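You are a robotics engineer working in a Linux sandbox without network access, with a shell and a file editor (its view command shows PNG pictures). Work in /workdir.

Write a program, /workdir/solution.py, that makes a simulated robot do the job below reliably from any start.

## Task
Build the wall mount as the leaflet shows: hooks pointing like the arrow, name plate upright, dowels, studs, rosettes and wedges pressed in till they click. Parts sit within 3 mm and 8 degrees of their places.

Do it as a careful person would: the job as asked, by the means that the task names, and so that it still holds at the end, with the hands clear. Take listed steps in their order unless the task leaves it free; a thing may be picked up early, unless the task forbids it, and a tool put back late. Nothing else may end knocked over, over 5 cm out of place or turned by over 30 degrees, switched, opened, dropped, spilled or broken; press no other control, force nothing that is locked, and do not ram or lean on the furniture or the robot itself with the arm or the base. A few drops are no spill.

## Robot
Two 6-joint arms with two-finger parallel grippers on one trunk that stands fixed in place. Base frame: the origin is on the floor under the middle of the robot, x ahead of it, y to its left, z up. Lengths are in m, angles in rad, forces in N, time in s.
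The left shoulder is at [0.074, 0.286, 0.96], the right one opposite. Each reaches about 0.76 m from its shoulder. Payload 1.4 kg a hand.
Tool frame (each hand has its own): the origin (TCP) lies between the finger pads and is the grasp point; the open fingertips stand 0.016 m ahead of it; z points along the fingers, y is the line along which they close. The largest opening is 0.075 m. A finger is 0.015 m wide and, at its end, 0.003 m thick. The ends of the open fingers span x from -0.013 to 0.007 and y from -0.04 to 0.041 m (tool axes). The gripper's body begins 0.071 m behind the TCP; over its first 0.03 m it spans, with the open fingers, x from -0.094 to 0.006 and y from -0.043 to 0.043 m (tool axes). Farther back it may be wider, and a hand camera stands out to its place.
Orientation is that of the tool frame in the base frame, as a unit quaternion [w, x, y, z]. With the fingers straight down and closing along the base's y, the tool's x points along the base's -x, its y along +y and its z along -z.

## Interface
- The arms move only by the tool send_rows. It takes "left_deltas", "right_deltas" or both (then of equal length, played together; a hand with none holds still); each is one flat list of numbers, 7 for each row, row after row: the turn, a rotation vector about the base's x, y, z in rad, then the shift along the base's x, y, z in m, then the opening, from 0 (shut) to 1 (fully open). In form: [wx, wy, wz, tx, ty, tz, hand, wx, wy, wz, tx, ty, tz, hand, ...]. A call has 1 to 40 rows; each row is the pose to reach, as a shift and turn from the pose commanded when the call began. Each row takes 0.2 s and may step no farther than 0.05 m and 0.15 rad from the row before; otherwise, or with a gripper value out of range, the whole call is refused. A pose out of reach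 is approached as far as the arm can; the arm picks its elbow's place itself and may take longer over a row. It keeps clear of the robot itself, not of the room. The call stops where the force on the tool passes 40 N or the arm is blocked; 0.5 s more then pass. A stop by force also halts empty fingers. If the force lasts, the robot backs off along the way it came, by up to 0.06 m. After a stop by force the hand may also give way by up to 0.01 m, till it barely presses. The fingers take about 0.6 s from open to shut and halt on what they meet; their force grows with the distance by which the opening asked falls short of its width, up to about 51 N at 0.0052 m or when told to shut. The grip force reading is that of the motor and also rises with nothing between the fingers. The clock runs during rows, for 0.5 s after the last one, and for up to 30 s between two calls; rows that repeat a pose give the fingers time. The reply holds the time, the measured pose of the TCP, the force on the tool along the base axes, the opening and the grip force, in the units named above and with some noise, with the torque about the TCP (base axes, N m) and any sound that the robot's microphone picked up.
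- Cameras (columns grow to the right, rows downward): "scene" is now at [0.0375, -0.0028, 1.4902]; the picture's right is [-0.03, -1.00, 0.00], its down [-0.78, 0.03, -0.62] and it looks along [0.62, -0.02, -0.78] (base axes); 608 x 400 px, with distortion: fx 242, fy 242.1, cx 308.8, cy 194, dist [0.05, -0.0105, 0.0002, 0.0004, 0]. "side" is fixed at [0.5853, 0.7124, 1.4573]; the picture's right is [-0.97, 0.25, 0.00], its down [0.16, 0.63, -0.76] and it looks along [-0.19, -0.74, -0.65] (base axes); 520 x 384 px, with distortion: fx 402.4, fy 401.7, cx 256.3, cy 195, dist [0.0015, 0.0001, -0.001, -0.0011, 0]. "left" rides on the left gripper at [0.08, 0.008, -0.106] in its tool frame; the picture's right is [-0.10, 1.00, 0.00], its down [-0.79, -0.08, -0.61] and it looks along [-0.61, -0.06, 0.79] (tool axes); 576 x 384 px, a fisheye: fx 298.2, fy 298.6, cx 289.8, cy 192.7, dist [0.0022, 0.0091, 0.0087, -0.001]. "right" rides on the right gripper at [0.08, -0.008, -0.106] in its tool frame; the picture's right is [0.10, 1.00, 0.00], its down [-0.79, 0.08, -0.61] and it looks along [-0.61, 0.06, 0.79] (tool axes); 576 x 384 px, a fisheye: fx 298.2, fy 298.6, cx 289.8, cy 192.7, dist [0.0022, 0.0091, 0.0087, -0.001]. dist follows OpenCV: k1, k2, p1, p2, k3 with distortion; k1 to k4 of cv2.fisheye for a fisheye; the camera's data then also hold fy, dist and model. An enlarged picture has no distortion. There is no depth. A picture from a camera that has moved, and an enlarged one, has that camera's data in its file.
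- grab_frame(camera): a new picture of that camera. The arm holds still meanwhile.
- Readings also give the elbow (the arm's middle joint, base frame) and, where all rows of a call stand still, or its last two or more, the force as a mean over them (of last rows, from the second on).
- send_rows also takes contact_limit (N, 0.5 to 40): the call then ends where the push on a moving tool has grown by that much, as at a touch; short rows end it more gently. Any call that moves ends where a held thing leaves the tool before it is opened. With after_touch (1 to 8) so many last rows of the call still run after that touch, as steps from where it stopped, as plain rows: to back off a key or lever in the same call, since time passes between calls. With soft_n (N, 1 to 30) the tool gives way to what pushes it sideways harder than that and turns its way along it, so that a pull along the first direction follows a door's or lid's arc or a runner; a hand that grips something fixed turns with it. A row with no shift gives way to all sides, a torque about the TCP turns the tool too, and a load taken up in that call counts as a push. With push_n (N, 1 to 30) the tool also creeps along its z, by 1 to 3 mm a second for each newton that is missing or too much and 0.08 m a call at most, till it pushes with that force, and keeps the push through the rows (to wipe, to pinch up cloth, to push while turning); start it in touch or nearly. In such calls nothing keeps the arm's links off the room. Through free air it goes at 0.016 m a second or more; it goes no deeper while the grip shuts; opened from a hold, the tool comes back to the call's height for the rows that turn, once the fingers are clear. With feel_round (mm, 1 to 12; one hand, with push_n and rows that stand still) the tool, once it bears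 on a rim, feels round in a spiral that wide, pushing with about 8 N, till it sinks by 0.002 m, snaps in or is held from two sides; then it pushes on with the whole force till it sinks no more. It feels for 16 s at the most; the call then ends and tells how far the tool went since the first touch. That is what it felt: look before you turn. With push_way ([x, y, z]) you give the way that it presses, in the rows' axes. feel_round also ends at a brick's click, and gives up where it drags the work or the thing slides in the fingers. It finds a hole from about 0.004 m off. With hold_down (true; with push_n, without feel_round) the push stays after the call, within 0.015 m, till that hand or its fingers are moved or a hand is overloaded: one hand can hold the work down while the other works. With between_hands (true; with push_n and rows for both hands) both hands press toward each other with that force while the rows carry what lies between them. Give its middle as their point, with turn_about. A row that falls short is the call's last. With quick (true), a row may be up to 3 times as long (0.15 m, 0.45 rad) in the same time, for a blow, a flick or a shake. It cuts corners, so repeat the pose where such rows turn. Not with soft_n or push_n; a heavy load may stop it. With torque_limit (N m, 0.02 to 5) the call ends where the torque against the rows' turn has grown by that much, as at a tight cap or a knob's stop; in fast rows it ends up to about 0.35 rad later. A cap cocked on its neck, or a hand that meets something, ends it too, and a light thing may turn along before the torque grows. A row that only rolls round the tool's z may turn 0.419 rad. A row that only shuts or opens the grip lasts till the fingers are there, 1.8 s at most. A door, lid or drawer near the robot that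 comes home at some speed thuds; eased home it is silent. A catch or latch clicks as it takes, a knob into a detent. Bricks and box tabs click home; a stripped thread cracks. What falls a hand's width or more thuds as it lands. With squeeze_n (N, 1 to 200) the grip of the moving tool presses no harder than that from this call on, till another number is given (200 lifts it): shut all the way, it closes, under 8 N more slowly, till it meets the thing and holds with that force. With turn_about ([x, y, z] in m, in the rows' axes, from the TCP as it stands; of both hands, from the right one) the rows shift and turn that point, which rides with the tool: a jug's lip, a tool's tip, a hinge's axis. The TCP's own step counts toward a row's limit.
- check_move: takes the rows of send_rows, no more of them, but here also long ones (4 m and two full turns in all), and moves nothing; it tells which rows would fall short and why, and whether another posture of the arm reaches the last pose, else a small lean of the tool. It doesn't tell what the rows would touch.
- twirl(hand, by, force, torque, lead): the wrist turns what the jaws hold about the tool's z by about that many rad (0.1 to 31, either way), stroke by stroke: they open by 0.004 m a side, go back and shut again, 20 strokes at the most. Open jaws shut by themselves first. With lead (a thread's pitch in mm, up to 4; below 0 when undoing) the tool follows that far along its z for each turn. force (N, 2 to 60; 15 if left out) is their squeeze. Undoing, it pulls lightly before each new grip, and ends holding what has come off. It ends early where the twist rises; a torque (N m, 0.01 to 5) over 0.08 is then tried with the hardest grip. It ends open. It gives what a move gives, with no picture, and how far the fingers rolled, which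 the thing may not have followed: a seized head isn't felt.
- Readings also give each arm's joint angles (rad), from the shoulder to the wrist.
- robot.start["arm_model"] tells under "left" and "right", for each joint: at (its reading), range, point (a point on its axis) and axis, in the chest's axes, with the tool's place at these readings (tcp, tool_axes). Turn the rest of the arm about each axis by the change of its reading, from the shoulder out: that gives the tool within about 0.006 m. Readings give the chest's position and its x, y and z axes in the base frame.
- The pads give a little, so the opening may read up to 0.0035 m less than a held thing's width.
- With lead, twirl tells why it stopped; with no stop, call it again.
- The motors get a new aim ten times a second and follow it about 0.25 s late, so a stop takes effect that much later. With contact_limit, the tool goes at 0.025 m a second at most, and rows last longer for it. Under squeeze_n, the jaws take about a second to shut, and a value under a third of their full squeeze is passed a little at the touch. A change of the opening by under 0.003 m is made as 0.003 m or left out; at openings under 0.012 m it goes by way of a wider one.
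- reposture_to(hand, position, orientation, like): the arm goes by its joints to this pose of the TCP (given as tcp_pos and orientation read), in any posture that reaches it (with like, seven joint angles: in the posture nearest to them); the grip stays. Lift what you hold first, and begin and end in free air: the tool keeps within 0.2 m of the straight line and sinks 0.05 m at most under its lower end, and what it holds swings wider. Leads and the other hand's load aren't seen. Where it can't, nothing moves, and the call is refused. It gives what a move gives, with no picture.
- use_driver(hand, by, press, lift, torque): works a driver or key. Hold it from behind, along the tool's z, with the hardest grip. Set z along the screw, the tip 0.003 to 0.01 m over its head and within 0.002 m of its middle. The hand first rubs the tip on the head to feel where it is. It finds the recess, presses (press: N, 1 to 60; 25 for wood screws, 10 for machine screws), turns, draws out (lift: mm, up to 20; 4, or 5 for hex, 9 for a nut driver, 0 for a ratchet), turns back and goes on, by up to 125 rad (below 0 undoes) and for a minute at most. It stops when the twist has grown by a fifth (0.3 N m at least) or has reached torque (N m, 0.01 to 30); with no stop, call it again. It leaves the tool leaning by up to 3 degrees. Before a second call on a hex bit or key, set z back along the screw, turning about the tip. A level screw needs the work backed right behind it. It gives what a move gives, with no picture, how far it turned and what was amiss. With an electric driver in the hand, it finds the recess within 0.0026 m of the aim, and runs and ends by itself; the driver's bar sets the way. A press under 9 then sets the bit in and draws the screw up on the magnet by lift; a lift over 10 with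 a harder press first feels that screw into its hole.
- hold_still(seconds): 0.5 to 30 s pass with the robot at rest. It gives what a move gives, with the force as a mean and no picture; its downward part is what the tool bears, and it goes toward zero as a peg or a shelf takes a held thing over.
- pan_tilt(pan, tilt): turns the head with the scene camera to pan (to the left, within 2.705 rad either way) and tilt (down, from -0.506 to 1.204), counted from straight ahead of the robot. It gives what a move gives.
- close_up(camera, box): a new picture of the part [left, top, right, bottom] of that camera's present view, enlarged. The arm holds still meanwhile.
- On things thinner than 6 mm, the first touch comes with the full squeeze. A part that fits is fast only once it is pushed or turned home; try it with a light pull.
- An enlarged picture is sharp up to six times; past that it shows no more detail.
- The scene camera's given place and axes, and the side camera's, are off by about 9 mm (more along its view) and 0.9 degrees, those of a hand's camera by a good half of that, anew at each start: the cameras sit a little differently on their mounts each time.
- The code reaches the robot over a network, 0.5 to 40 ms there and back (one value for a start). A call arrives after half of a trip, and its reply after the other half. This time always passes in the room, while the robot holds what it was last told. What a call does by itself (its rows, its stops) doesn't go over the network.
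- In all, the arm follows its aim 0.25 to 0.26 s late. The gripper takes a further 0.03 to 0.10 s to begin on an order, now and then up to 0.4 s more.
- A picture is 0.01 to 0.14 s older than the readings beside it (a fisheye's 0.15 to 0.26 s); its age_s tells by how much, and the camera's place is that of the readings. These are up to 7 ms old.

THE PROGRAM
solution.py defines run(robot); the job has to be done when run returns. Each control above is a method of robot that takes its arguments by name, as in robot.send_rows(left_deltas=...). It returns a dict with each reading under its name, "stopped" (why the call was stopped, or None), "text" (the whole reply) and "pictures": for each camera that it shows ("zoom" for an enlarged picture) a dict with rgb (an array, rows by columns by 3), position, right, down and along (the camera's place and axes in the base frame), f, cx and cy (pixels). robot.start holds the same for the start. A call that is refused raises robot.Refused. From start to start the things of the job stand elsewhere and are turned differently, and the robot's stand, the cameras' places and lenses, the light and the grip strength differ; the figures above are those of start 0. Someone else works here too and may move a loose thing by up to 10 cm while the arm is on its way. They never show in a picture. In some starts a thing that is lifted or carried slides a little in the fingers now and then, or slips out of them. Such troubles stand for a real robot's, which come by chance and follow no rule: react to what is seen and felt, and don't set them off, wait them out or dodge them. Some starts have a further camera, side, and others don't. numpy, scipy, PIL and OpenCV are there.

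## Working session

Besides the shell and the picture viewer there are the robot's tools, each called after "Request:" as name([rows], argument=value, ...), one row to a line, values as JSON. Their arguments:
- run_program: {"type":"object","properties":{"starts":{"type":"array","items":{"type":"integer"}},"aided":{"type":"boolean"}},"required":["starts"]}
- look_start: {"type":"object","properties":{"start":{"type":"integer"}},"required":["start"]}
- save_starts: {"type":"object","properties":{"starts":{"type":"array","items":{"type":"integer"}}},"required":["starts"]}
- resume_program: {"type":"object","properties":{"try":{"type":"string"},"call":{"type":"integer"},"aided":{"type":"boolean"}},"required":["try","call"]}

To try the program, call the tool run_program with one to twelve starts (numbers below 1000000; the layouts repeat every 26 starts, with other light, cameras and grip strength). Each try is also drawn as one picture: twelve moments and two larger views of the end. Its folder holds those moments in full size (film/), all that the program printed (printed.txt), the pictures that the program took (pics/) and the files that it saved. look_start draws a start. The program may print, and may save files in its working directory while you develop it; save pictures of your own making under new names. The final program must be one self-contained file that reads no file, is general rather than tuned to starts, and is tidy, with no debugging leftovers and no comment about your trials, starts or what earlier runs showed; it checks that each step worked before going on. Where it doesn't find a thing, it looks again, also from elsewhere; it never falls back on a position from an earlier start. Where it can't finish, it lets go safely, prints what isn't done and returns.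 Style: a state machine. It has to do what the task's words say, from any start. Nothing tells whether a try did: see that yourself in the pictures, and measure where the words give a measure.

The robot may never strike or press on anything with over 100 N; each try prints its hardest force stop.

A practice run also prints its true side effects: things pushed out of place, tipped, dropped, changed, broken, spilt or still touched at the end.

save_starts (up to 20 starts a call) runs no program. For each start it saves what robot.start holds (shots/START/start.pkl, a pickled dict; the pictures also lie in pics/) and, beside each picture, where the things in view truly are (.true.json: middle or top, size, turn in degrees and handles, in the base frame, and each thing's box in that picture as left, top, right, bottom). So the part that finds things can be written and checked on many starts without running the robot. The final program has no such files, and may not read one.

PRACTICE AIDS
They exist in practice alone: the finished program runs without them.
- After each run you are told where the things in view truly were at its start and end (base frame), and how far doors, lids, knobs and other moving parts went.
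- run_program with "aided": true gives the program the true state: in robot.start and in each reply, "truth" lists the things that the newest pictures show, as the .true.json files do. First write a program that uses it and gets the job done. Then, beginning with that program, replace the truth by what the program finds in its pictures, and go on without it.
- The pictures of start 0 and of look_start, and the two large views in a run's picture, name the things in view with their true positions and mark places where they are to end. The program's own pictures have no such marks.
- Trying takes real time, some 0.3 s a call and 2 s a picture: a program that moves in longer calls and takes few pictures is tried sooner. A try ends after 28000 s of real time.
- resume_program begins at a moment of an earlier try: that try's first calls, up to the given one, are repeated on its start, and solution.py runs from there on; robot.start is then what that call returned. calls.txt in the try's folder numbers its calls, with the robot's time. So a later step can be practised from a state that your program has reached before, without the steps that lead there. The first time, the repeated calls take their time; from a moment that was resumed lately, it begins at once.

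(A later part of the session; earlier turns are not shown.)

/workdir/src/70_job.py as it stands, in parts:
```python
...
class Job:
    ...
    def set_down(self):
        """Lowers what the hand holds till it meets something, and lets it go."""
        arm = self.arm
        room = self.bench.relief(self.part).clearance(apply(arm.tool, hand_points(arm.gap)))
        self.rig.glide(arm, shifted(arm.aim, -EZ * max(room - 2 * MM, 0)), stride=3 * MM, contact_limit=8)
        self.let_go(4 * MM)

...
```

Request:
run_program(starts=[63,64,65,67,68,69,70])

```text
start 63: the program ran to its end; ended at 1048 s after 726 calls; force stops 0; side effects: none; picture: runs/021_start63/film.png
truly, at the start (base frame, m): walnut batten middle [0.518, 0.193, 0.758], turned -90.0 degrees; pine hook middle [0.415, 0.14, 0.786], turned -178.0 degrees; pine hook middle [0.509, 0.286, 0.786], turned 5.0 degrees; walnut batten middle [0.518, -0.297, 0.758], turned -90.0 degrees; pine hook middle [0.603, 0.328, 0.786], turned -70.0 degrees; pine hook middle [0.377, 0.243, 0.786], turned -22.0 degrees; name plate middle [0.36, -0.104, 0.755], turned -154.0 degrees; maple dowel middle [0.34, -0.387, 0.768], turned -166.0 degrees; maple dowel middle [0.378, -0.283, 0.768], turned -44.0 degrees; maple dowel middle [0.634, -0.413, 0.768], turned -27.0 degrees; maple dowel middle [0.642, -0.329, 0.768], turned 5.0 degrees; red wedge middle [0.393, -0.43, 0.769], turned -90.0 degrees; red wedge middle [0.463, -0.43, 0.769], turned -90.0 degrees; red wedge middle [0.533, -0.43, 0.769], turned -90.0 degrees; red wedge middle [0.603, -0.43, 0.769], turned -90.0 degrees; brass stud middle [0.388, 0.183, 0.766], turned 153.0 degrees
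truly, at the end (base frame, m): walnut batten middle [0.539, 0.022, 0.777], turned -90.0 degrees; pine hook middle [0.592, 0.022, 0.805], turned -90.0 degrees; pine hook middle [0.51, 0.022, 0.805], turned -90.0 degrees; walnut batten middle [0.539, -0.127, 0.777], turned -90.0 degrees; pine hook middle [0.51, -0.127, 0.805], turned -90.0 degrees; pine hook middle [0.591, -0.127, 0.805], turned -91.0 degrees; name plate middle [0.539, -0.053, 0.774], turned -90.0 degrees; maple dowel middle [0.459, -0.127, 0.774], turned 118.0 degrees; maple dowel middle [0.618, 0.022, 0.774], turned -90.0 degrees; maple dowel middle [0.617, -0.127, 0.774], turned -12.0 degrees; maple dowel middle [0.46, 0.023, 0.774], turned 5.0 degrees; red wedge middle [0.486, 0.023, 0.788], turned -90.0 degrees; red wedge middle [0.485, -0.127, 0.788], turned -91.0 degrees; red wedge middle [0.568, 0.023, 0.788], turned -90.0 degrees; red wedge middle [0.567, -0.127, 0.788], turned -91.0 degrees; brass stud middle [0.539, -0.021, 0.775], turned 123.0 degrees
Done. said 0 calls 726 1473 s

start 64: the program ran to its end; ended at 1392 s after 941 calls; force stops 0; side effects: none; picture: runs/021_start64/film.png
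truly, at the start (base frame, m): walnut batten middle [0.515, 0.152, 0.758], turned -82.0 degrees; pine hook middle [0.431, 0.278, 0.786], turned 5.0 degrees; pine hook middle [0.547, 0.281, 0.786], turned 126.0 degrees; walnut batten middle [0.568, -0.347, 0.758], turned -90.0 degrees; pine hook middle [0.663, 0.26, 0.786], turned 15.0 degrees; pine hook middle [0.688, 0.314, 0.786], turned -122.0 degrees; name plate middle [0.4, -0.123, 0.755], turned -98.0 degrees; maple dowel middle [0.649, -0.532, 0.757], turned -37.0 degrees; maple dowel middle [0.472, -0.193, 0.768], turned 129.0 degrees; maple dowel middle [0.392, -0.424, 0.768], turned -141.0 degrees; maple dowel middle [0.697, -0.33, 0.768], turned 179.0 degrees; red wedge middle [0.443, -0.48, 0.769], turned -90.0 degrees; red wedge middle [0.513, -0.48, 0.769], turned -90.0 degrees; red wedge middle [0.583, -0.48, 0.769], turned -90.0 degrees; red wedge middle [0.653, -0.48, 0.769], turned -90.0 degrees; brass stud middle [0.418, 0.011, 0.766], turned 132.0 degrees
truly, at the end (base frame, m): walnut batten middle [0.589, -0.026, 0.777], turned -90.0 degrees; pine hook middle [0.644, -0.026, 0.805], turned -90.0 degrees; pine hook middle [0.641, -0.177, 0.805], turned -90.0 degrees; walnut batten middle [0.589, -0.177, 0.777], turned -90.0 degrees; pine hook middle [0.56, -0.027, 0.805], turned -90.0 degrees; pine hook middle [0.56, -0.176, 0.805], turned -91.0 degrees; name plate middle [0.589, -0.101, 0.774], turned -90.0 degrees; maple dowel middle [0.51, -0.027, 0.774], turned -10.0 degrees; maple dowel middle [0.668, -0.027, 0.775], turned 50.0 degrees; maple dowel middle [0.668, -0.177, 0.774], turned 174.0 degrees; maple dowel middle [0.51, -0.177, 0.774], turned 119.0 degrees; red wedge middle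 [0.536, -0.027, 0.788], turned -90.0 degrees; red wedge middle [0.536, -0.177, 0.788], turned -90.0 degrees; red wedge middle [0.618, -0.027, 0.788], turned -90.0 degrees; red wedge middle [0.618, -0.177, 0.788], turned -90.0 degrees; brass stud middle [0.589, -0.071, 0.775], turned 71.0 degrees
Done. said 1 calls 941 1964 s

start 65: the program ran to its end; ended at 1403 s after 972 calls; force stops 0; side effects: none; picture: runs/021_start65/film.png
truly, at the start (base frame, m): walnut batten middle [0.518, 0.243, 0.758], turned -90.0 degrees; pine hook middle [0.473, 0.454, 0.76], turned 179.0 degrees; pine hook middle [0.354, 0.4, 0.786], turned 148.0 degrees; walnut batten middle [0.518, -0.247, 0.758], turned -90.0 degrees; pine hook middle [0.571, 0.466, 0.749], turned -165.0 degrees; pine hook middle [0.383, 0.292, 0.786], turned -166.0 degrees; name plate middle [0.38, -0.002, 0.755], turned -90.0 degrees; maple dowel middle [0.411, -0.09, 0.768], turned 98.0 degrees; maple dowel middle [0.377, -0.199, 0.768], turned 109.0 degrees; maple dowel middle [0.468, -0.432, 0.757], turned 128.0 degrees; maple dowel middle [0.679, -0.233, 0.757], turned -50.0 degrees; red wedge middle [0.393, -0.38, 0.769], turned -90.0 degrees; red wedge middle [0.463, -0.38, 0.769], turned -90.0 degrees; red wedge middle [0.533, -0.38, 0.769], turned -90.0 degrees; red wedge middle [0.603, -0.38, 0.769], turned -90.0 degrees; brass stud middle [0.35, 0.247, 0.766], turned -61.0 degrees
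truly, at the end (base frame, m): walnut batten middle [0.539, 0.073, 0.777], turned -90.0 degrees; pine hook middle [0.51, -0.076, 0.805], turned -91.0 degrees; pine hook middle [0.591, -0.077, 0.805], turned -90.0 degrees; walnut batten middle [0.539, -0.077, 0.777], turned -90.0 degrees; pine hook middle [0.51, 0.073, 0.805], turned -90.0 degrees; pine hook middle [0.591, 0.073, 0.805], turned -90.0 degrees; name plate middle [0.538, -0.002, 0.774], turned -90.0 degrees; maple dowel middle [0.618, 0.073, 0.774], turned 128.0 degrees; maple dowel middle [0.46, -0.077, 0.774], turned 110.0 degrees; maple dowel middle [0.618, -0.077, 0.774], turned -156.0 degrees; maple dowel middle [0.46, 0.073, 0.774], turned -124.0 degrees; red wedge middle [0.485, 0.073, 0.788], turned -89.0 degrees; red wedge middle [0.485, -0.077, 0.788], turned -91.0 degrees; red wedge middle [0.567, 0.073, 0.788], turned 90.0 degrees; red wedge middle [0.567, -0.077, 0.788], turned -90.0 degrees; brass stud middle [0.539, 0.029, 0.775], turned -136.0 degrees
Done. said 4 calls 972 1795 s

start 67: the program ran to its end; ended at 1156 s after 829 calls; force stops 0; side effects: none; picture: runs/021_start67/film.png
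truly, at the start (base frame, m): walnut batten middle [0.468, 0.243, 0.758], turned -90.0 degrees; pine hook middle [0.606, 0.344, 0.786], turned -162.0 degrees; pine hook middle [0.394, 0.409, 0.786], turned 92.0 degrees; walnut batten middle [0.468, -0.247, 0.758], turned -90.0 degrees; pine hook middle [0.336, 0.213, 0.786], turned -118.0 degrees; pine hook middle [0.438, 0.339, 0.786], turned 16.0 degrees; name plate middle [0.332, 0.045, 0.755], turned -174.0 degrees; maple dowel middle [0.279, -0.233, 0.757], turned -40.0 degrees; maple dowel middle [0.337, -0.123, 0.768], turned 108.0 degrees; maple dowel middle [0.301, -0.408, 0.768], turned 38.0 degrees; maple dowel middle [0.595, -0.258, 0.768], turned 132.0 degrees; red wedge middle [0.343, -0.38, 0.769], turned -90.0 degrees; red wedge middle [0.413, -0.38, 0.769], turned -90.0 degrees; red wedge middle [0.483, -0.38, 0.769], turned -90.0 degrees; red wedge middle [0.553, -0.38, 0.769], turned -90.0 degrees; brass stud middle [0.299, 0.167, 0.766], turned -133.0 degrees
truly, at the end (base frame, m): walnut batten middle [0.487, 0.073, 0.777], turned -90.0 degrees; pine hook middle [0.458, -0.076, 0.805], turned -91.0 degrees; pine hook middle [0.459, 0.073, 0.805], turned -90.0 degrees; walnut batten middle [0.487, -0.077, 0.777], turned -90.0 degrees; pine hook middle [0.54, 0.072, 0.805], turned -91.0 degrees; pine hook middle [0.54, -0.077, 0.805], turned -91.0 degrees; name plate middle [0.487, -0.002, 0.774], turned -90.0 degrees; maple dowel middle [0.409, -0.077, 0.774], turned -25.0 degrees; maple dowel middle [0.567, 0.073, 0.774], turned -176.0 degrees; maple dowel middle [0.567, -0.077, 0.774], turned -68.0 degrees; maple dowel middle [0.409, 0.073, 0.774], turned 177.0 degrees; red wedge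 middle [0.516, -0.077, 0.788], turned -91.0 degrees; red wedge middle [0.434, 0.073, 0.788], turned -90.0 degrees; red wedge middle [0.434, -0.077, 0.788], turned -91.0 degrees; red wedge middle [0.516, 0.073, 0.788], turned -90.0 degrees; brass stud middle [0.488, -0.033, 0.775], turned -148.0 degrees
Done. said 2 calls 829 1530 s

start 68: the program ran to its end; ended at 1321 s after 982 calls; force stops 0; side effects: none; picture: runs/021_start68/film.png
truly, at the start (base frame, m): walnut batten middle [0.418, 0.343, 0.758], turned -90.0 degrees; pine hook middle [0.412, 0.465, 0.786], turned -98.0 degrees; pine hook middle [0.295, 0.439, 0.786], turned -79.0 degrees; walnut batten middle [0.418, -0.147, 0.758], turned -90.0 degrees; pine hook middle [0.273, 0.515, 0.786], turned -54.0 degrees; pine hook middle [0.541, 0.449, 0.786], turned -106.0 degrees; name plate middle [0.268, 0.142, 0.755], turned 133.0 degrees; maple dowel middle [0.275, -0.158, 0.768], turned -178.0 degrees; maple dowel middle [0.367, -0.235, 0.768], turned -61.0 degrees; maple dowel middle [0.239, -0.206, 0.768], turned 130.0 degrees; maple dowel middle [0.571, 0.008, 0.757], turned 170.0 degrees; red wedge middle [0.293, -0.28, 0.769], turned -90.0 degrees; red wedge middle [0.363, -0.28, 0.769], turned -90.0 degrees; red wedge middle [0.433, -0.28, 0.769], turned -90.0 degrees; red wedge middle [0.503, -0.28, 0.769], turned -90.0 degrees; brass stud middle [0.256, 0.373, 0.766], turned 69.0 degrees
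truly, at the end (base frame, m): walnut batten middle [0.439, 0.174, 0.777], turned -90.0 degrees; pine hook middle [0.409, 0.174, 0.805], turned -90.0 degrees; pine hook middle [0.491, 0.174, 0.805], turned -90.0 degrees; walnut batten middle [0.438, 0.023, 0.777], turned -90.0 degrees; pine hook middle [0.491, 0.022, 0.805], turned -91.0 degrees; pine hook middle [0.409, 0.023, 0.805], turned -89.0 degrees; name plate middle [0.439, 0.098, 0.774], turned -90.0 degrees; maple dowel middle [0.517, 0.173, 0.774], turned 31.0 degrees; maple dowel middle [0.517, 0.023, 0.774], turned -174.0 degrees; maple dowel middle [0.359, 0.023, 0.774], turned 84.0 degrees; maple dowel middle [0.359, 0.173, 0.774], turned 95.0 degrees; red wedge middle [0.467, 0.173, 0.788], turned 90.0 degrees; red wedge middle [0.385, 0.023, 0.788], turned -90.0 degrees; red wedge middle [0.385, 0.173, 0.788], turned -90.0 degrees; red wedge middle [0.467, 0.023, 0.788], turned -91.0 degrees; brass stud middle [0.438, 0.067, 0.775], turned 115.0 degrees
Done. said 4 calls 982 1806 s

start 69: the program ran to its end; ended at 1163 s after 803 calls; force stops 0; side effects: none; picture: runs/021_start69/film.png
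truly, at the start (base frame, m): walnut batten middle [0.468, 0.293, 0.758], turned -90.0 degrees; pine hook middle [0.321, 0.266, 0.786], turned 0.0 degrees; pine hook middle [0.459, 0.352, 0.786], turned -86.0 degrees; walnut batten middle [0.468, -0.197, 0.758], turned -90.0 degrees; pine hook middle [0.296, 0.172, 0.786], turned 180.0 degrees; pine hook middle [0.381, 0.518, 0.749], turned -177.0 degrees; name plate middle [0.33, 0.048, 0.755], turned -90.0 degrees; maple dowel middle [0.317, -0.146, 0.768], turned 133.0 degrees; maple dowel middle [0.329, -0.367, 0.768], turned 116.0 degrees; maple dowel middle [0.469, -0.37, 0.768], turned 35.0 degrees; maple dowel middle [0.606, -0.243, 0.768], turned -10.0 degrees; red wedge middle [0.343, -0.33, 0.769], turned -90.0 degrees; red wedge middle [0.413, -0.33, 0.769], turned -90.0 degrees; red wedge middle [0.483, -0.33, 0.769], turned -90.0 degrees; red wedge middle [0.553, -0.33, 0.769], turned -90.0 degrees; brass stud middle [0.28, 0.257, 0.755], turned 88.0 degrees
truly, at the end (base frame, m): walnut batten middle [0.488, 0.122, 0.777], turned -90.0 degrees; pine hook middle [0.542, -0.027, 0.805], turned -90.0 degrees; pine hook middle [0.459, 0.122, 0.805], turned -90.0 degrees; walnut batten middle [0.489, -0.027, 0.777], turned -90.0 degrees; pine hook middle [0.541, 0.122, 0.805], turned -90.0 degrees; pine hook middle [0.46, -0.027, 0.805], turned -90.0 degrees; name plate middle [0.488, 0.048, 0.774], turned -90.0 degrees; maple dowel middle [0.567, 0.123, 0.774], turned -47.0 degrees; maple dowel middle [0.41, -0.028, 0.774], turned 58.0 degrees; maple dowel middle [0.568, -0.027, 0.774], turned 155.0 degrees; maple dowel middle [0.409, 0.122, 0.774], turned 36.0 degrees; red wedge middle [0.517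, 0.123, 0.788], turned 90.0 degrees; red wedge middle [0.435, 0.122, 0.788], turned -90.0 degrees; red wedge middle [0.435, -0.028, 0.788], turned -90.0 degrees; red wedge middle [0.517, -0.027, 0.788], turned -90.0 degrees; brass stud middle [0.488, 0.079, 0.775], turned 75.0 degrees
Done. said 5 calls 803 1552 s

start 70: the program ran to its end; ended at 1140 s after 817 calls; force stops 0; side effects: none; picture: runs/021_start70/film.png
truly, at the start (base frame, m): walnut batten middle [0.418, 0.293, 0.758], turned -90.0 degrees; pine hook middle [0.275, 0.403, 0.786], turned -17.0 degrees; pine hook middle [0.409, 0.524, 0.749], turned 142.0 degrees; walnut batten middle [0.418, -0.197, 0.758], turned -90.0 degrees; pine hook middle [0.284, 0.344, 0.786], turned -163.0 degrees; pine hook middle [0.509, 0.466, 0.786], turned -105.0 degrees; name plate middle [0.272, 0.008, 0.755], turned -163.0 degrees; maple dowel middle [0.29, -0.218, 0.768], turned -145.0 degrees; maple dowel middle [0.395, -0.3, 0.768], turned -57.0 degrees; maple dowel middle [0.263, -0.261, 0.768], turned -14.0 degrees; maple dowel middle [0.576, -0.196, 0.757], turned 63.0 degrees; red wedge middle [0.293, -0.33, 0.769], turned -90.0 degrees; red wedge middle [0.363, -0.33, 0.769], turned -90.0 degrees; red wedge middle [0.433, -0.33, 0.769], turned -90.0 degrees; red wedge middle [0.503, -0.33, 0.769], turned -90.0 degrees; brass stud middle [0.316, 0.204, 0.766], turned -54.0 degrees
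truly, at the end (base frame, m): walnut batten middle [0.438, 0.122, 0.777], turned -90.0 degrees; pine hook middle [0.491, -0.028, 0.805], turned -90.0 degrees; pine hook middle [0.409, -0.028, 0.805], turned -90.0 degrees; walnut batten middle [0.438, -0.028, 0.777], turned -90.0 degrees; pine hook middle [0.491, 0.123, 0.805], turned -90.0 degrees; pine hook middle [0.409, 0.122, 0.805], turned -90.0 degrees; name plate middle [0.438, 0.048, 0.774], turned -90.0 degrees; maple dowel middle [0.517, 0.123, 0.774], turned -175.0 degrees; maple dowel middle [0.359, 0.123, 0.774], turned -87.0 degrees; maple dowel middle [0.359, -0.027, 0.774], turned -59.0 degrees; maple dowel middle [0.517, -0.027, 0.774], turned 78.0 degrees; red wedge middle [0.467, 0.123, 0.788], turned -90.0 degrees; red wedge middle [0.467, -0.027, 0.788], turned -92.0 degrees; red wedge middle [0.385, 0.123, 0.788], turned -90.0 degrees; red wedge middle [0.385, -0.027, 0.788], turned -90.0 degrees; brass stud middle [0.438, 0.017, 0.775], turned -9.0 degrees
Done. said 1 calls 817 1548 s
```

```bash
cd /workdir; ./tr 021 | cut -c1-170; for d in runs/021_start*; do echo $d snaps $(grep -c "heard: snap" $d/log.txt) presses $(grep -c "^press" $d/log.txt) draws $(grep -c "^draw" $d/log.txt) $(grep "^press" $d/log.txt | awk '{print $3}' | tr '\n' ' '); done
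```

```text
--- 021_start63
310 ENTER rosette BLOCKED
320 ENTER rosette BLOCKED
330 ENTER rosette BLOCKED
338 ENTER rosette BLOCKED
346 ENTER rosette BLOCKED
608 FINISH None SAY Done.
--- 021_start64
125 ALIGN dowel release at [-79.  75.   6.] +31/-30 True
130 ALIGN dowel release at [-79.  75.   6.] +39/0 True
142 ENTER dowel BLOCKED
153 ENTER dowel BLOCKED
164 ENTER dowel BLOCKED
264 CHECK plate SAY The plate is off its place.
314 ENTER stud BLOCKED
363 ENTER stud BLOCKED
426 ENTER rosette BLOCKED
436 ENTER rosette BLOCKED
562 ENTER hook BLOCKED
786 FINISH None SAY Done.
--- 021_start65
112 GRASP dowel SAY grasp: the fingers did not shut on the dowel as planned
125 DRAG dowel SAY No hand can take the dowel as it lies.
139 DRAG dowel SAY No hand can take the dowel as it lies.
485 CHECK hook SAY The hook is off its place.
805 FINISH None SAY Done.
--- 021_start67
161 ENTER batten BLOCKED
273 APPROACH stud SAY The stud is not where it was taken to be.
482 CHECK hook SAY The hook is off its place.
699 FINISH None SAY Done.
--- 021_start68
291 APPROACH rosette SAY The rosette is not where it was taken to be.
328 CHECK rosette SAY The rosette is not where it was taken to be.
359 ENTER rosette BLOCKED
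373 ENTER rosette BLOCKED
389 ENTER rosette BLOCKED
400 ENTER rosette BLOCKED
410 ENTER rosette BLOCKED
420 ENTER rosette BLOCKED
429 ALIGN rosette release at [   0. -135.   11.] -9/-75 True
441 ENTER rosette BLOCKED
456 ENTER rosette BLOCKED
467 ENTER rosette BLOCKED
477 ENTER rosette BLOCKED
488 ENTER rosette BLOCKED
501 ENTER rosette BLOCKED
512 ENTER rosette BLOCKED
513 ENTER rosette SAY enter: the rosette does not go in
515 RECOVER rosette release at [-104. -194.    0.] -7/0 False
528 CHECK rosette SAY The rosette is not where it was taken to be.
859 FINISH None SAY Done.
--- 021_start69
169 ALIGN batten SAY align: the hand or the batten met something on the way down
171 RECOVER batten release at [ 58. 242.  14.] +5/0 False
448 CARRY hook SAY carry: the left hand did not get through: it fell short
450 RECOVER hook release at [-112.    193.      9.53] -25/90 False
452 CARRY hook SAY carry: the left hand did not get through: it fell short
454 RECOVER hook release at [-79.572 254.311   9.53 ] -25/-120 False
456 CARRY hook SAY carry: the left hand did not get through: it fell short
470 DRAG hook SAY No hand can take the hook as it lies.
679 FINISH None SAY Done.
--- 021_start70
127 ENTER dowel BLOCKED
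153 APPROACH batten SAY The batten is not where it was taken to be.
696 FINISH None SAY Done.
runs/021_start63 snaps 12 presses 4 draws 0 +15/-45 +5/75 +25/-85 +11/89
runs/021_start64 snaps 12 presses 7 draws 1 -35/-78 +15/-75 +32/81 +32/81 +32/81 +47/-79 +15/-90
runs/021_start65 snaps 12 presses 2 draws 0 +16/89 +16/-89
runs/021_start67 snaps 12 presses 2 draws 0 +10/-90 +10/90
runs/021_start68 snaps 12 presses 2 draws 0 +10/-90 +10/-90
runs/021_start69 snaps 12 presses 2 draws 0 +14/88 +10/-90
runs/021_start70 snaps 12 presses 2 draws 0 +10/90 +10/-90
```

View /workdir/runs/021_start68/film.png

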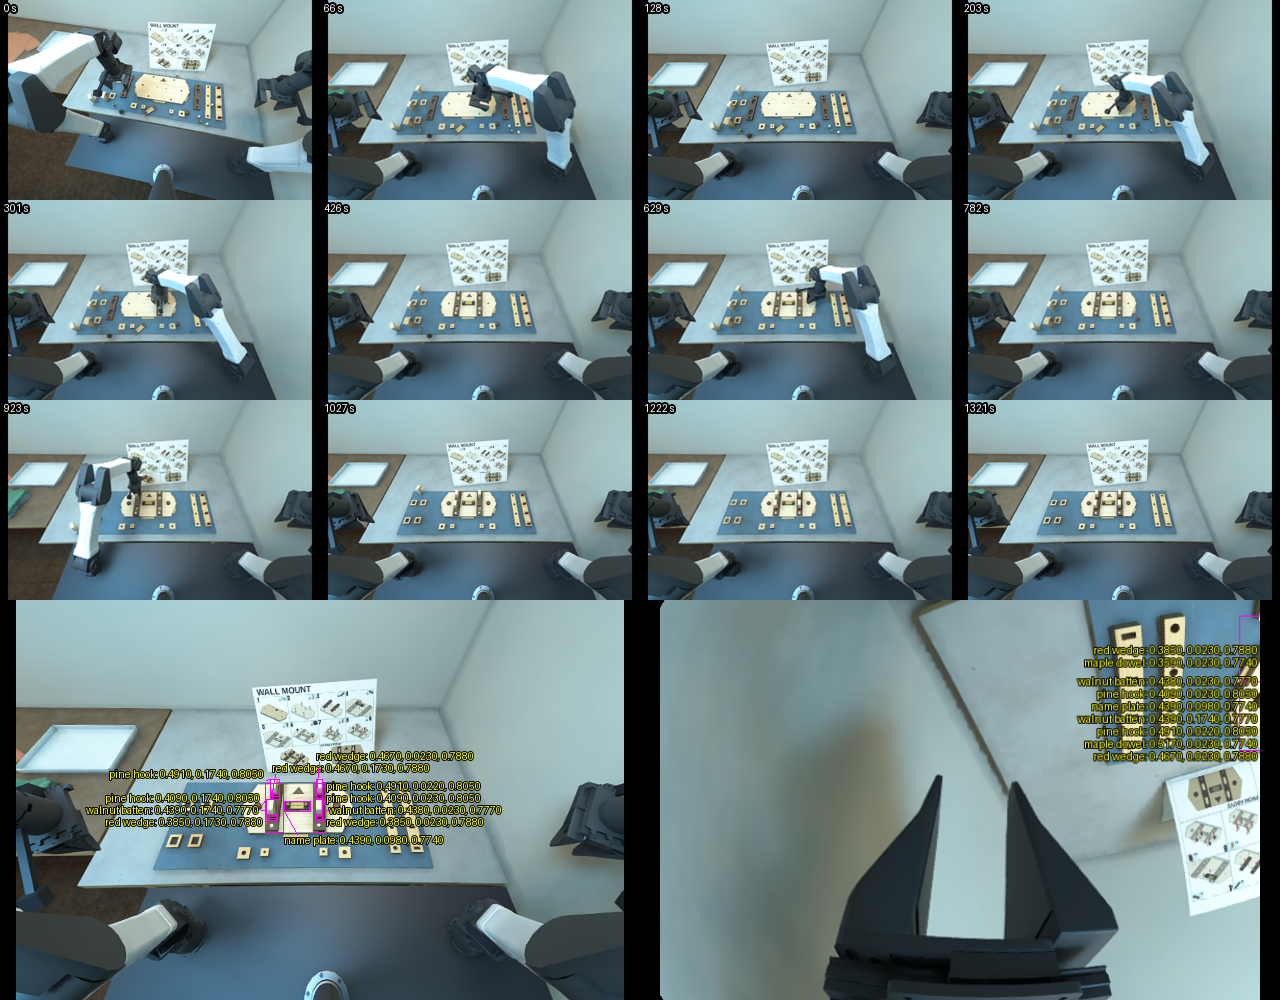

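```bash
cd /workdir; W=150 ./lg 021_start68 "NR>=322 && NR<=445 && !/^== ALIGN/" | sed -e 's/, cpu.*//' -e 's/ contact_limit//' | cut -c1-150
```

```text
== ENTER rosette 722 s
== PUSH rosette 722 s
held [-0.0 -0.0 0.1 | 0.0 0.1 0.0] 0.926 0.983 still at [-50.6   9.3  23.5] axis [-21.6 -37.7]
== RELEASE rosette 728 s
== CHECK rosette 730 s
refit rosette [4.2 6.6 0.4 | 0.2 0.6 1.1] 0.301 at [-46.3  15.9  23.1]
SAY The rosette is not where it was taken to be.
confirm wedge [ -75.06  -378.161   18.   ] None False
confirm wedge [-145.11  -378.159   18.   ] None False
confirm wedge [  -5.003 -378.172   18.   ] None False
confirm wedge [  65.091 -378.148   18.   ] None False
confirm hook [-143.397  340.826   35.016] None False
confirm hook [-26.105 367.285  35.058] None False
confirm hook [102.949 351.21   35.05 ] None False
confirm hook [-165.796  417.023   35.024] None False
found rosette 1.206 [-50.8   9.   31.1] [-0.32 -0.69  0.64] -114.853
== PLAN rosette 734 s
route rosette 1.862 [(1, [0.0, -135.0, 8.0], 1.0)]
plan right 1.862 width 28.0 ('+40/65', 7.0, array([-46.6,  18.1,  22.7])) ('-10/-75', 7.0, array([   0., -135.,    8.])) grip [-0.291 -0.    30.244]
== APPROACH rosette 737 s
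refit rosette [0.5 0.3 -1.4 | 1.6 -0.9 -0.2] 0.45 at [-46.1  18.3  21.3]
refit rosette [-0.3 -1.5 1.1 | -0.6 -0.4 -1.1] 0.389 at [-46.4  16.8  22.4]
== GRASP rosette 749 s
miss [1.1 -2.5 0.8 | 0.1 0.4 -0.0]
miss [-0.7 -0.2 0.0 | 0.1 0.0 0.2]
== CARRY rosette 756 s
  slid? (2,) [-0.1 0.2 -0.1 | 0.1 -0.1 -0.0] 0.43 ('[-0.2 0.2 -0.2 | 0.2 0.3 0.0]', 0.38)
held [0.2 -0.0 0.2 | -0.1 0.1 -0.0] 0.43 0.984 moved at [  -1.3 -135.1   35.1] axis [-0.2 -0.1]
miss [-1.4 0.2 13.1 | 0.1 -0.2 -0.1]
  slid? () [-0.1 -0.0 -0.0 | -0.0 0.1 0.0] 0.412 ('[0.3 0.2 0.1 | 0.5 -1.2 -0.2]', 0.39) ('[2.2 -8.4 1.8 | -30.5 -6.8 -0.4]', 0.37)
held [-0.0 -0.1 0.0 | 0.1 -0.0 0.0] 0.412 0.984 still at [  -0.2 -134.    23.7] axis [-0. -0.]
miss [-0.3 1.3 1.7 | 0.0 -0.0 -0.2]
held [0.1 0.1 -0.0 | -0.3 -0.1 -0.0] 0.447 0.984 still at [  -0.3 -134.9   21.6] axis [-0.3 -0. ]
miss [-0.4 0.4 -0.4 | 0.0 -0.3 -0.2]
== ENTER rosette 777 s
held [-0.0 0.0 -0.0 | 0.0 0.1 0.0] 0.434 0.984 still at [  -0.6 -134.6   19.8] axis [ 0.2 -1.1]
BLOCKED
  slid? () [0.1 0.1 0.0 | 0.2 -0.3 -0.1] 0.407 ('[0.1 0.1 0.1 | 0.3 -0.4 -0.1]', 0.37) ('[1.5 -7.2 3.9 | -30.1 -8.1 0.3]', 0.37)
held [0.1 0.1 -0.0 | -0.4 0.1 -0.0] 0.407 0.984 still at [  -1.8 -134.7   25.5] axis [ 0.2 -1.1]
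miss [-2.1 0.5 3.5 | 1.1 0.2 -0.3]
held [0.1 0.0 -0.0 | -0.2 0.1 -0.0] 0.442 0.984 still at [  -1.  -133.5   22.4] axis [ 0.2 -0.3]
miss [-1.3 1.7 0.4 | 0.4 0.2 0.2]
held [0.1 0.2 -0.0 | -0.6 -0.0 -0.0] 0.443 0.984 still at [   0.  -134.1   21.5] axis [-0.7 -0.1]
miss [-0.2 1.1 -0.5 | 0.1 -0.7 0.0]
held [0.0 0.1 -0.1 | -0.4 0.2 -0.0] 0.451 0.984 still at [   0.3 -135.3   22.5] axis [-0.6 -0.3]
miss [0.0 -0.1 0.5 | 0.3 -0.6 0.2]
== ENTER rosette 808 s
  #419 t610 right 10 {'contact_limit': 12} at [   0.2 -134.7   51. ] F [0.5, -0.1, 0.3] gap 26.3/55 stopped in row 9 (right hand): the force on the to
held [0.1 0.2 -0.0 | -0.9 -0.0 -0.0] 0.425 0.983 still at [   0.5 -135.7   20.9] axis [-0.8 -1.5]
BLOCKED
  slid? () [0.3 0.1 0.0 | 0.4 -1.0 -0.1] 0.413 ('[0.2 0.1 0.0 | 0.4 -0.6 -0.1]', 0.38)
held [0.0 0.3 -0.0 | -1.1 0.2 -0.1] 0.413 0.983 still at [  -0.1 -135.2   25.7] axis [-1.7 -1.8]
miss [-0.2 -0.3 3.7 | 1.8 -1.7 -0.2]
held [-0.0 -0.2 -0.0 | 1.0 0.0 0.0] 0.454 0.983 still at [   0.8 -136.1   21.5] axis [0.7 0.4]
miss [0.8 -1.1 -0.5 | -0.4 0.7 0.4]
held [0.0 -0.0 0.0 | -0.2 0.1 -0.0] 0.448 0.983 still at [   0.4 -136.6   21.8] axis [-0.2  0.1]
miss [0.3 -1.7 -0.2 | -0.1 -0.2 0.1]
held [0.1 0.2 -0.0 | -0.3 0.0 -0.0] 0.439 0.983 still at [   0.7 -135.9   21.3] axis [-0.5 -0. ]
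miss [0.6 -1.0 -0.7 | 0.0 -0.5 0.0]
held [0.0 -0.1 0.0 | 0.3 0.0 0.0] 0.478 0.983 still at [  -0.3 -135.9   21.9] axis [0.3 0.2]
miss [-0.4 -1.0 -0.1 | -0.2 0.3 0.2]
== ENTER rosette 842 s
  #437 t627 right 10 {'contact_limit': 12} at [   0.  -133.9   50.9] F [2.8, 0.7, 3.3] gap 26.3/55 stopped in row 7 (right hand): the force on the too
held [-0.0 0.2 -0.0 | -0.8 -0.0 -0.0] 0.463 0.983 still at [   0.1 -135.7   20.9] axis [-0.4 -0.4]
BLOCKED
held [0.0 -0.0 -0.0 | 0.2 0.1 -0.0] 0.43 0.983 still at [  -0.3 -134.2   25.8] axis [-0.1 -0.4]
miss [0.1 0.1 3.8 | 0.4 -0.1 0.1]
held [0.0 -0.1 -0.1 | 0.3 0.1 0.0] 0.469 0.983 still at [  -0.2 -132.8   22.3] axis [0.7 0.1]
miss [0.1 1.5 0.3 | -0.1 0.7 -0.4]
held [0.1 -0.1 -0.0 | 0.3 0.0 0.0] 0.458 0.983 still at [  -0.6 -134.1   23.4] axis [0.2 0. ]
miss [-0.3 0.2 1.4 | -0.0 0.2 0.0]
== ENTER rosette 866 s
  #449 t638 right 11 {'contact_limit': 12} at [  -0.6 -131.6   50. ] F [3.6, 0.3, 1.9] gap 26.3/55 stopped in row 9 (right hand): the force on the too
held [0.0 0.0 -0.0 | 0.1 0.0 0.0] 0.476 0.983 still at [  -1.4 -132.9   20.2] axis [ 0.7 -0.4]
BLOCKED
  slid? () [0.0 0.0 0.0 | 0.2 -0.4 -0.0] 0.419 ('[-0.0 0.0 -0.0 | 0.1 0.0 0.0]', 0.38) ('[-2.3 7.0 5.5 | 21.8 6.7 -1.3]', 0.37)
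held [0.0 0.1 -0.0 | -0.4 0.1 -0.0] 0.419 0.983 still at [  -1.2 -131.6   26.1] axis [ 0.3 -0.5]
miss [-1.6 4.4 4.1 | 0.5 0.3 -0.0]
held [-0.0 -0.2 -0.0 | 0.7 0.1 0.0] 0.454 0.983 still at [   0.8 -136.5   21.4] axis [ 0.4 -0.2]
miss [0.4 -0.5 -0.6 | 0.2 0.4 0.1]
== ENTER rosette 886 s
  #458 t646 right 9 {'contact_limit': 12} at [   0.1 -134.8   51.1] F [-1.6, -0.6, 0.2] gap 26.3/55 stopped in row 7 (right hand): the force on the to
held [0.0 -0.1 0.0 | 0.5 -0.1 0.0] 0.456 0.983 still at [  -0.1 -136.5   21.3] axis [ 0.9 -0.2]
BLOCKED
held [0.0 0.1 -0.0 | -0.2 0.2 -0.0] 0.47 0.983 still at [   0.7 -135.4   25.2] axis [0.4 0. ]
miss [1.1 -1.7 3.2 | -0.0 0.4 0.1]
held [0.0 0.1 -0.0 | -0.5 -0.0 -0.0] 0.479 0.983 still at [  -0.8 -130.4   22.7] axis [-0.9  0.2]
miss [-0.4 3.3 0.7 | -0.2 -0.9 0.2]
held [0.0 0.0 -0.0 | -0.3 -0.0 -0.0] 0.497 0.983 still at [  -0.7 -134.4   20.8] axis [-0.4  0.4]
miss [-0.3 -0.8 -1.2 | -0.4 -0.4 0.0]
== ENTER rosette 910 s
held [-0.1 0.1 0.0 | -0.9 0.3 -0.1] 0.471 0.983 still at [  -0.3 -134.3   20.3] axis [-0.8 -1.2]
BLOCKED
held [0.1 -0.1 0.0 | 1.1 -0.0 0.0] 0.441 0.983 still at [  -0.5 -132.8   24.9] axis [ 0.3 -0.5]
miss [-1.2 3.9 2.9 | 0.5 0.3 -0.1]
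held [0.0 0.0 -0.0 | 0.0 0.1 -0.0] 0.497 0.983 still at [   0.4 -135.8   24.8] axis [ 0.1 -0.5]
miss [-0.3 0.8 2.8 | 0.5 0.1 -0.0]
held [0.0 0.0 -0.0 | -0.2 -0.1 0.0] 0.478 0.983 still at [   1.3 -137.5   21.5] axis [-0.  -0.1]
miss [0.6 -0.9 -0.5 | 0.1 -0.0 0.1]
held [0.0 0.3 -0.1 | -1.0 0.2 -0.1] 0.474 0.983 still at [   1.2 -136.1   21.5] axis [-0.9 -0.5]
release at [   0. -135.   11.] -9/-75 True
== CARRY rosette 940 s
held [0.1 0.1 -0.0 | -0.0 -0.1 0.0] 0.438 0.983 still at [   1.4 -136.    32.9] axis [-0.4  0.4]
miss [1.3 -0.8 10.9 | -0.4 -0.4 -0.1]
held [0.0 -0.1 -0.1 | 0.2 -0.2 0.0] 0.496 0.983 still at [   0.8 -136.3   21.4] axis [-0.1  0.7]
miss [0.7 -1.0 -0.6 | -0.7 -0.1 -0.0]
held [0.0 -0.0 -0.0 | 0.1 0.1 -0.0] 0.491 0.983 still at [   0.5 -135.8   21.7] axis [-0.1  0.3]
miss [0.4 -0.5 -0.3 | -0.3 -0.1 0.1]
== ENTER rosette 955 s
  #494 t681 right 10 {'contact_limit': 12} at [   0.7 -133.9   50.7] F [2.0, 0.5, 2.1] gap 26.3/55 stopped in row 7 (right hand): the force on the too
held [-0.0 0.1 0.0 | -0.5 -0.0 -0.0] 0.49 0.983 still at [   0.4 -135.3   21.1] axis [-0.3 -0.3]
BLOCKED
held [0.0 -0.0 -0.0 | 0.3 0.2 -0.0] 0.431 0.983 still at [  -0.4 -133.4   25.6] axis [ 0.1 -0.4]
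miss [-0.5 2.0 3.6 | 0.4 0.1 0.1]
held [0.1 -0.1 -0.0 | 0.2 0.0 0.0] 0.48 0.983 still at [  -0.5 -133.9   22.5] axis [ 0.7 -0.5]
```

```bash
cd /workdir; W=150 ./lg 021_start68 "NR>=286 && NR<=322 && !/^== ALIGN|^confirm/" | sed -e 's/, cpu.*//' -e 's/ contact_limit//' | cut -c1-170; cat > exp/dbg.py <<'E'
import cv2,glob,sys,numpy as np
run,lo,hi=sys.argv[1],int(sys.argv[2]),int(sys.argv[3]); tags=sys.argv[4].split(',') if len(sys.argv)>4 else ('refit','held','grasp')
fs=[f for f in sorted(glob.glob(f'/workdir/runs/{run}/dbg/*.jpg')) if lo<=int(f.split('/')[-1][:4])<=hi and f.split('_')[-1][:-4] in tags][:12]
ims=[]
for f in fs:
    im=cv2.imread(f); im=(255*(im/255.)**0.7).astype(np.uint8); im=cv2.resize(im,(390,260),interpolation=cv2.INTER_AREA); cv2.putText(im,f.split('/')[-1][:-4],(4,16),0,.55,(0,255,255),2); ims.append(im)
cols=4 if len(ims)>6 else 3
while len(ims)%cols: ims.append(ims[0]*0)
cv2.imwrite('/workdir/v/a.png',np.vstack([np.hstack(ims[i:i+cols]) for i in range(0,len(ims),cols)]))
E
python3 exp/dbg.py 021_start68 345 400
```

```text
== PLAN None 670 s
route rosette 1.806 [(0, [0.0, -135.0, 8.0], 1.0)]
plan left 1.806 width 28.0 ('-10/-60', 7.0, array([-212.3,  220.8,  -11. ])) ('-10/60', 7.0, array([   0., -135.,    8.])) grip [-0.291 -0.    30.244]
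== APPROACH rosette 671 s
refit rosette [0.6 1.1 0.1 | 0.0 -0.2 7.0] 0.371 at [-211.7  221.8  -10.9]
SAY The rosette is not where it was taken to be.
found rosette 1.098 [-210.5  222.6    7.1] [-0.76  0.13  0.64] 166.906
== PLAN rosette 677 s
route rosette 3.637 [(0, [-51.0, 9.0, 23.0], 0.6), (1, [0.0, -135.0, 8.0], 1.0)]
plan left 3.637 width 28.0 ('-15/-9', 7.0, array([-200.7,  220.9,   -1.3])) ('-15/60', 7.0, array([-51. ,   8.7,  22.7])) grip [10.272  0.    21.048]
== APPROACH rosette 680 s
refit rosette [-0.5 -1.3 -5.0 | 0.3 3.7 -0.6] 0.904 at [-201.2  219.6   -6.3]
== PLAN rosette 685 s
route rosette 3.998 [(0, [-51.0, 9.0, 23.0], 0.6), (1, [0.0, -135.0, 8.0], 1.0)]
plan left 3.998 width 28.0 ('-19/-10', 4.5, array([-201.2,  219.6,   -6.3])) ('-15/60', 7.0, array([-51. ,   8.7,  22.7])) grip [10.272  0.    21.048]
== APPROACH rosette 688 s
refit rosette [-0.0 -0.1 -0.4 | 0.1 0.5 0.1] 0.89 at [-201.2  219.5   -6.7]
refit rosette [0.2 0.0 -0.2 | -0.1 -0.1 -0.1] 0.913 at [-201.   219.6   -6.9]
== GRASP rosette 696 s
miss [-0.5 -0.4 1.3 | -0.1 0.3 -0.1]
miss [0.2 0.2 -0.3 | -0.1 -0.1 0.0]
== CARRY rosette 705 s
held [-0.2 -0.0 0.0 | -0.1 0.0 -0.1] 0.952 0.983 still at [-51.   10.5  37.7] axis [-21.9 -38.2]
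miss [-0.2 1.5 12.0 | 0.3 0.1 -0.1]
held [-0.1 -0.0 0.1 | -0.0 0.0 -0.0] 0.945 0.983 still at [-52.5   7.9  26.5] axis [-21.7 -38.3]
miss [-1.7 -1.0 0.8 | 0.4 0.3 0.1]
held [-0.0 -0.0 0.1 | 0.0 0.0 0.0] 0.952 0.983 still at [-50.4   9.2  25.7] axis [-22.  -38.1]
miss [0.4 0.2 0.0 | -0.0 -0.2 0.2]
== ENTER rosette 722 s
```

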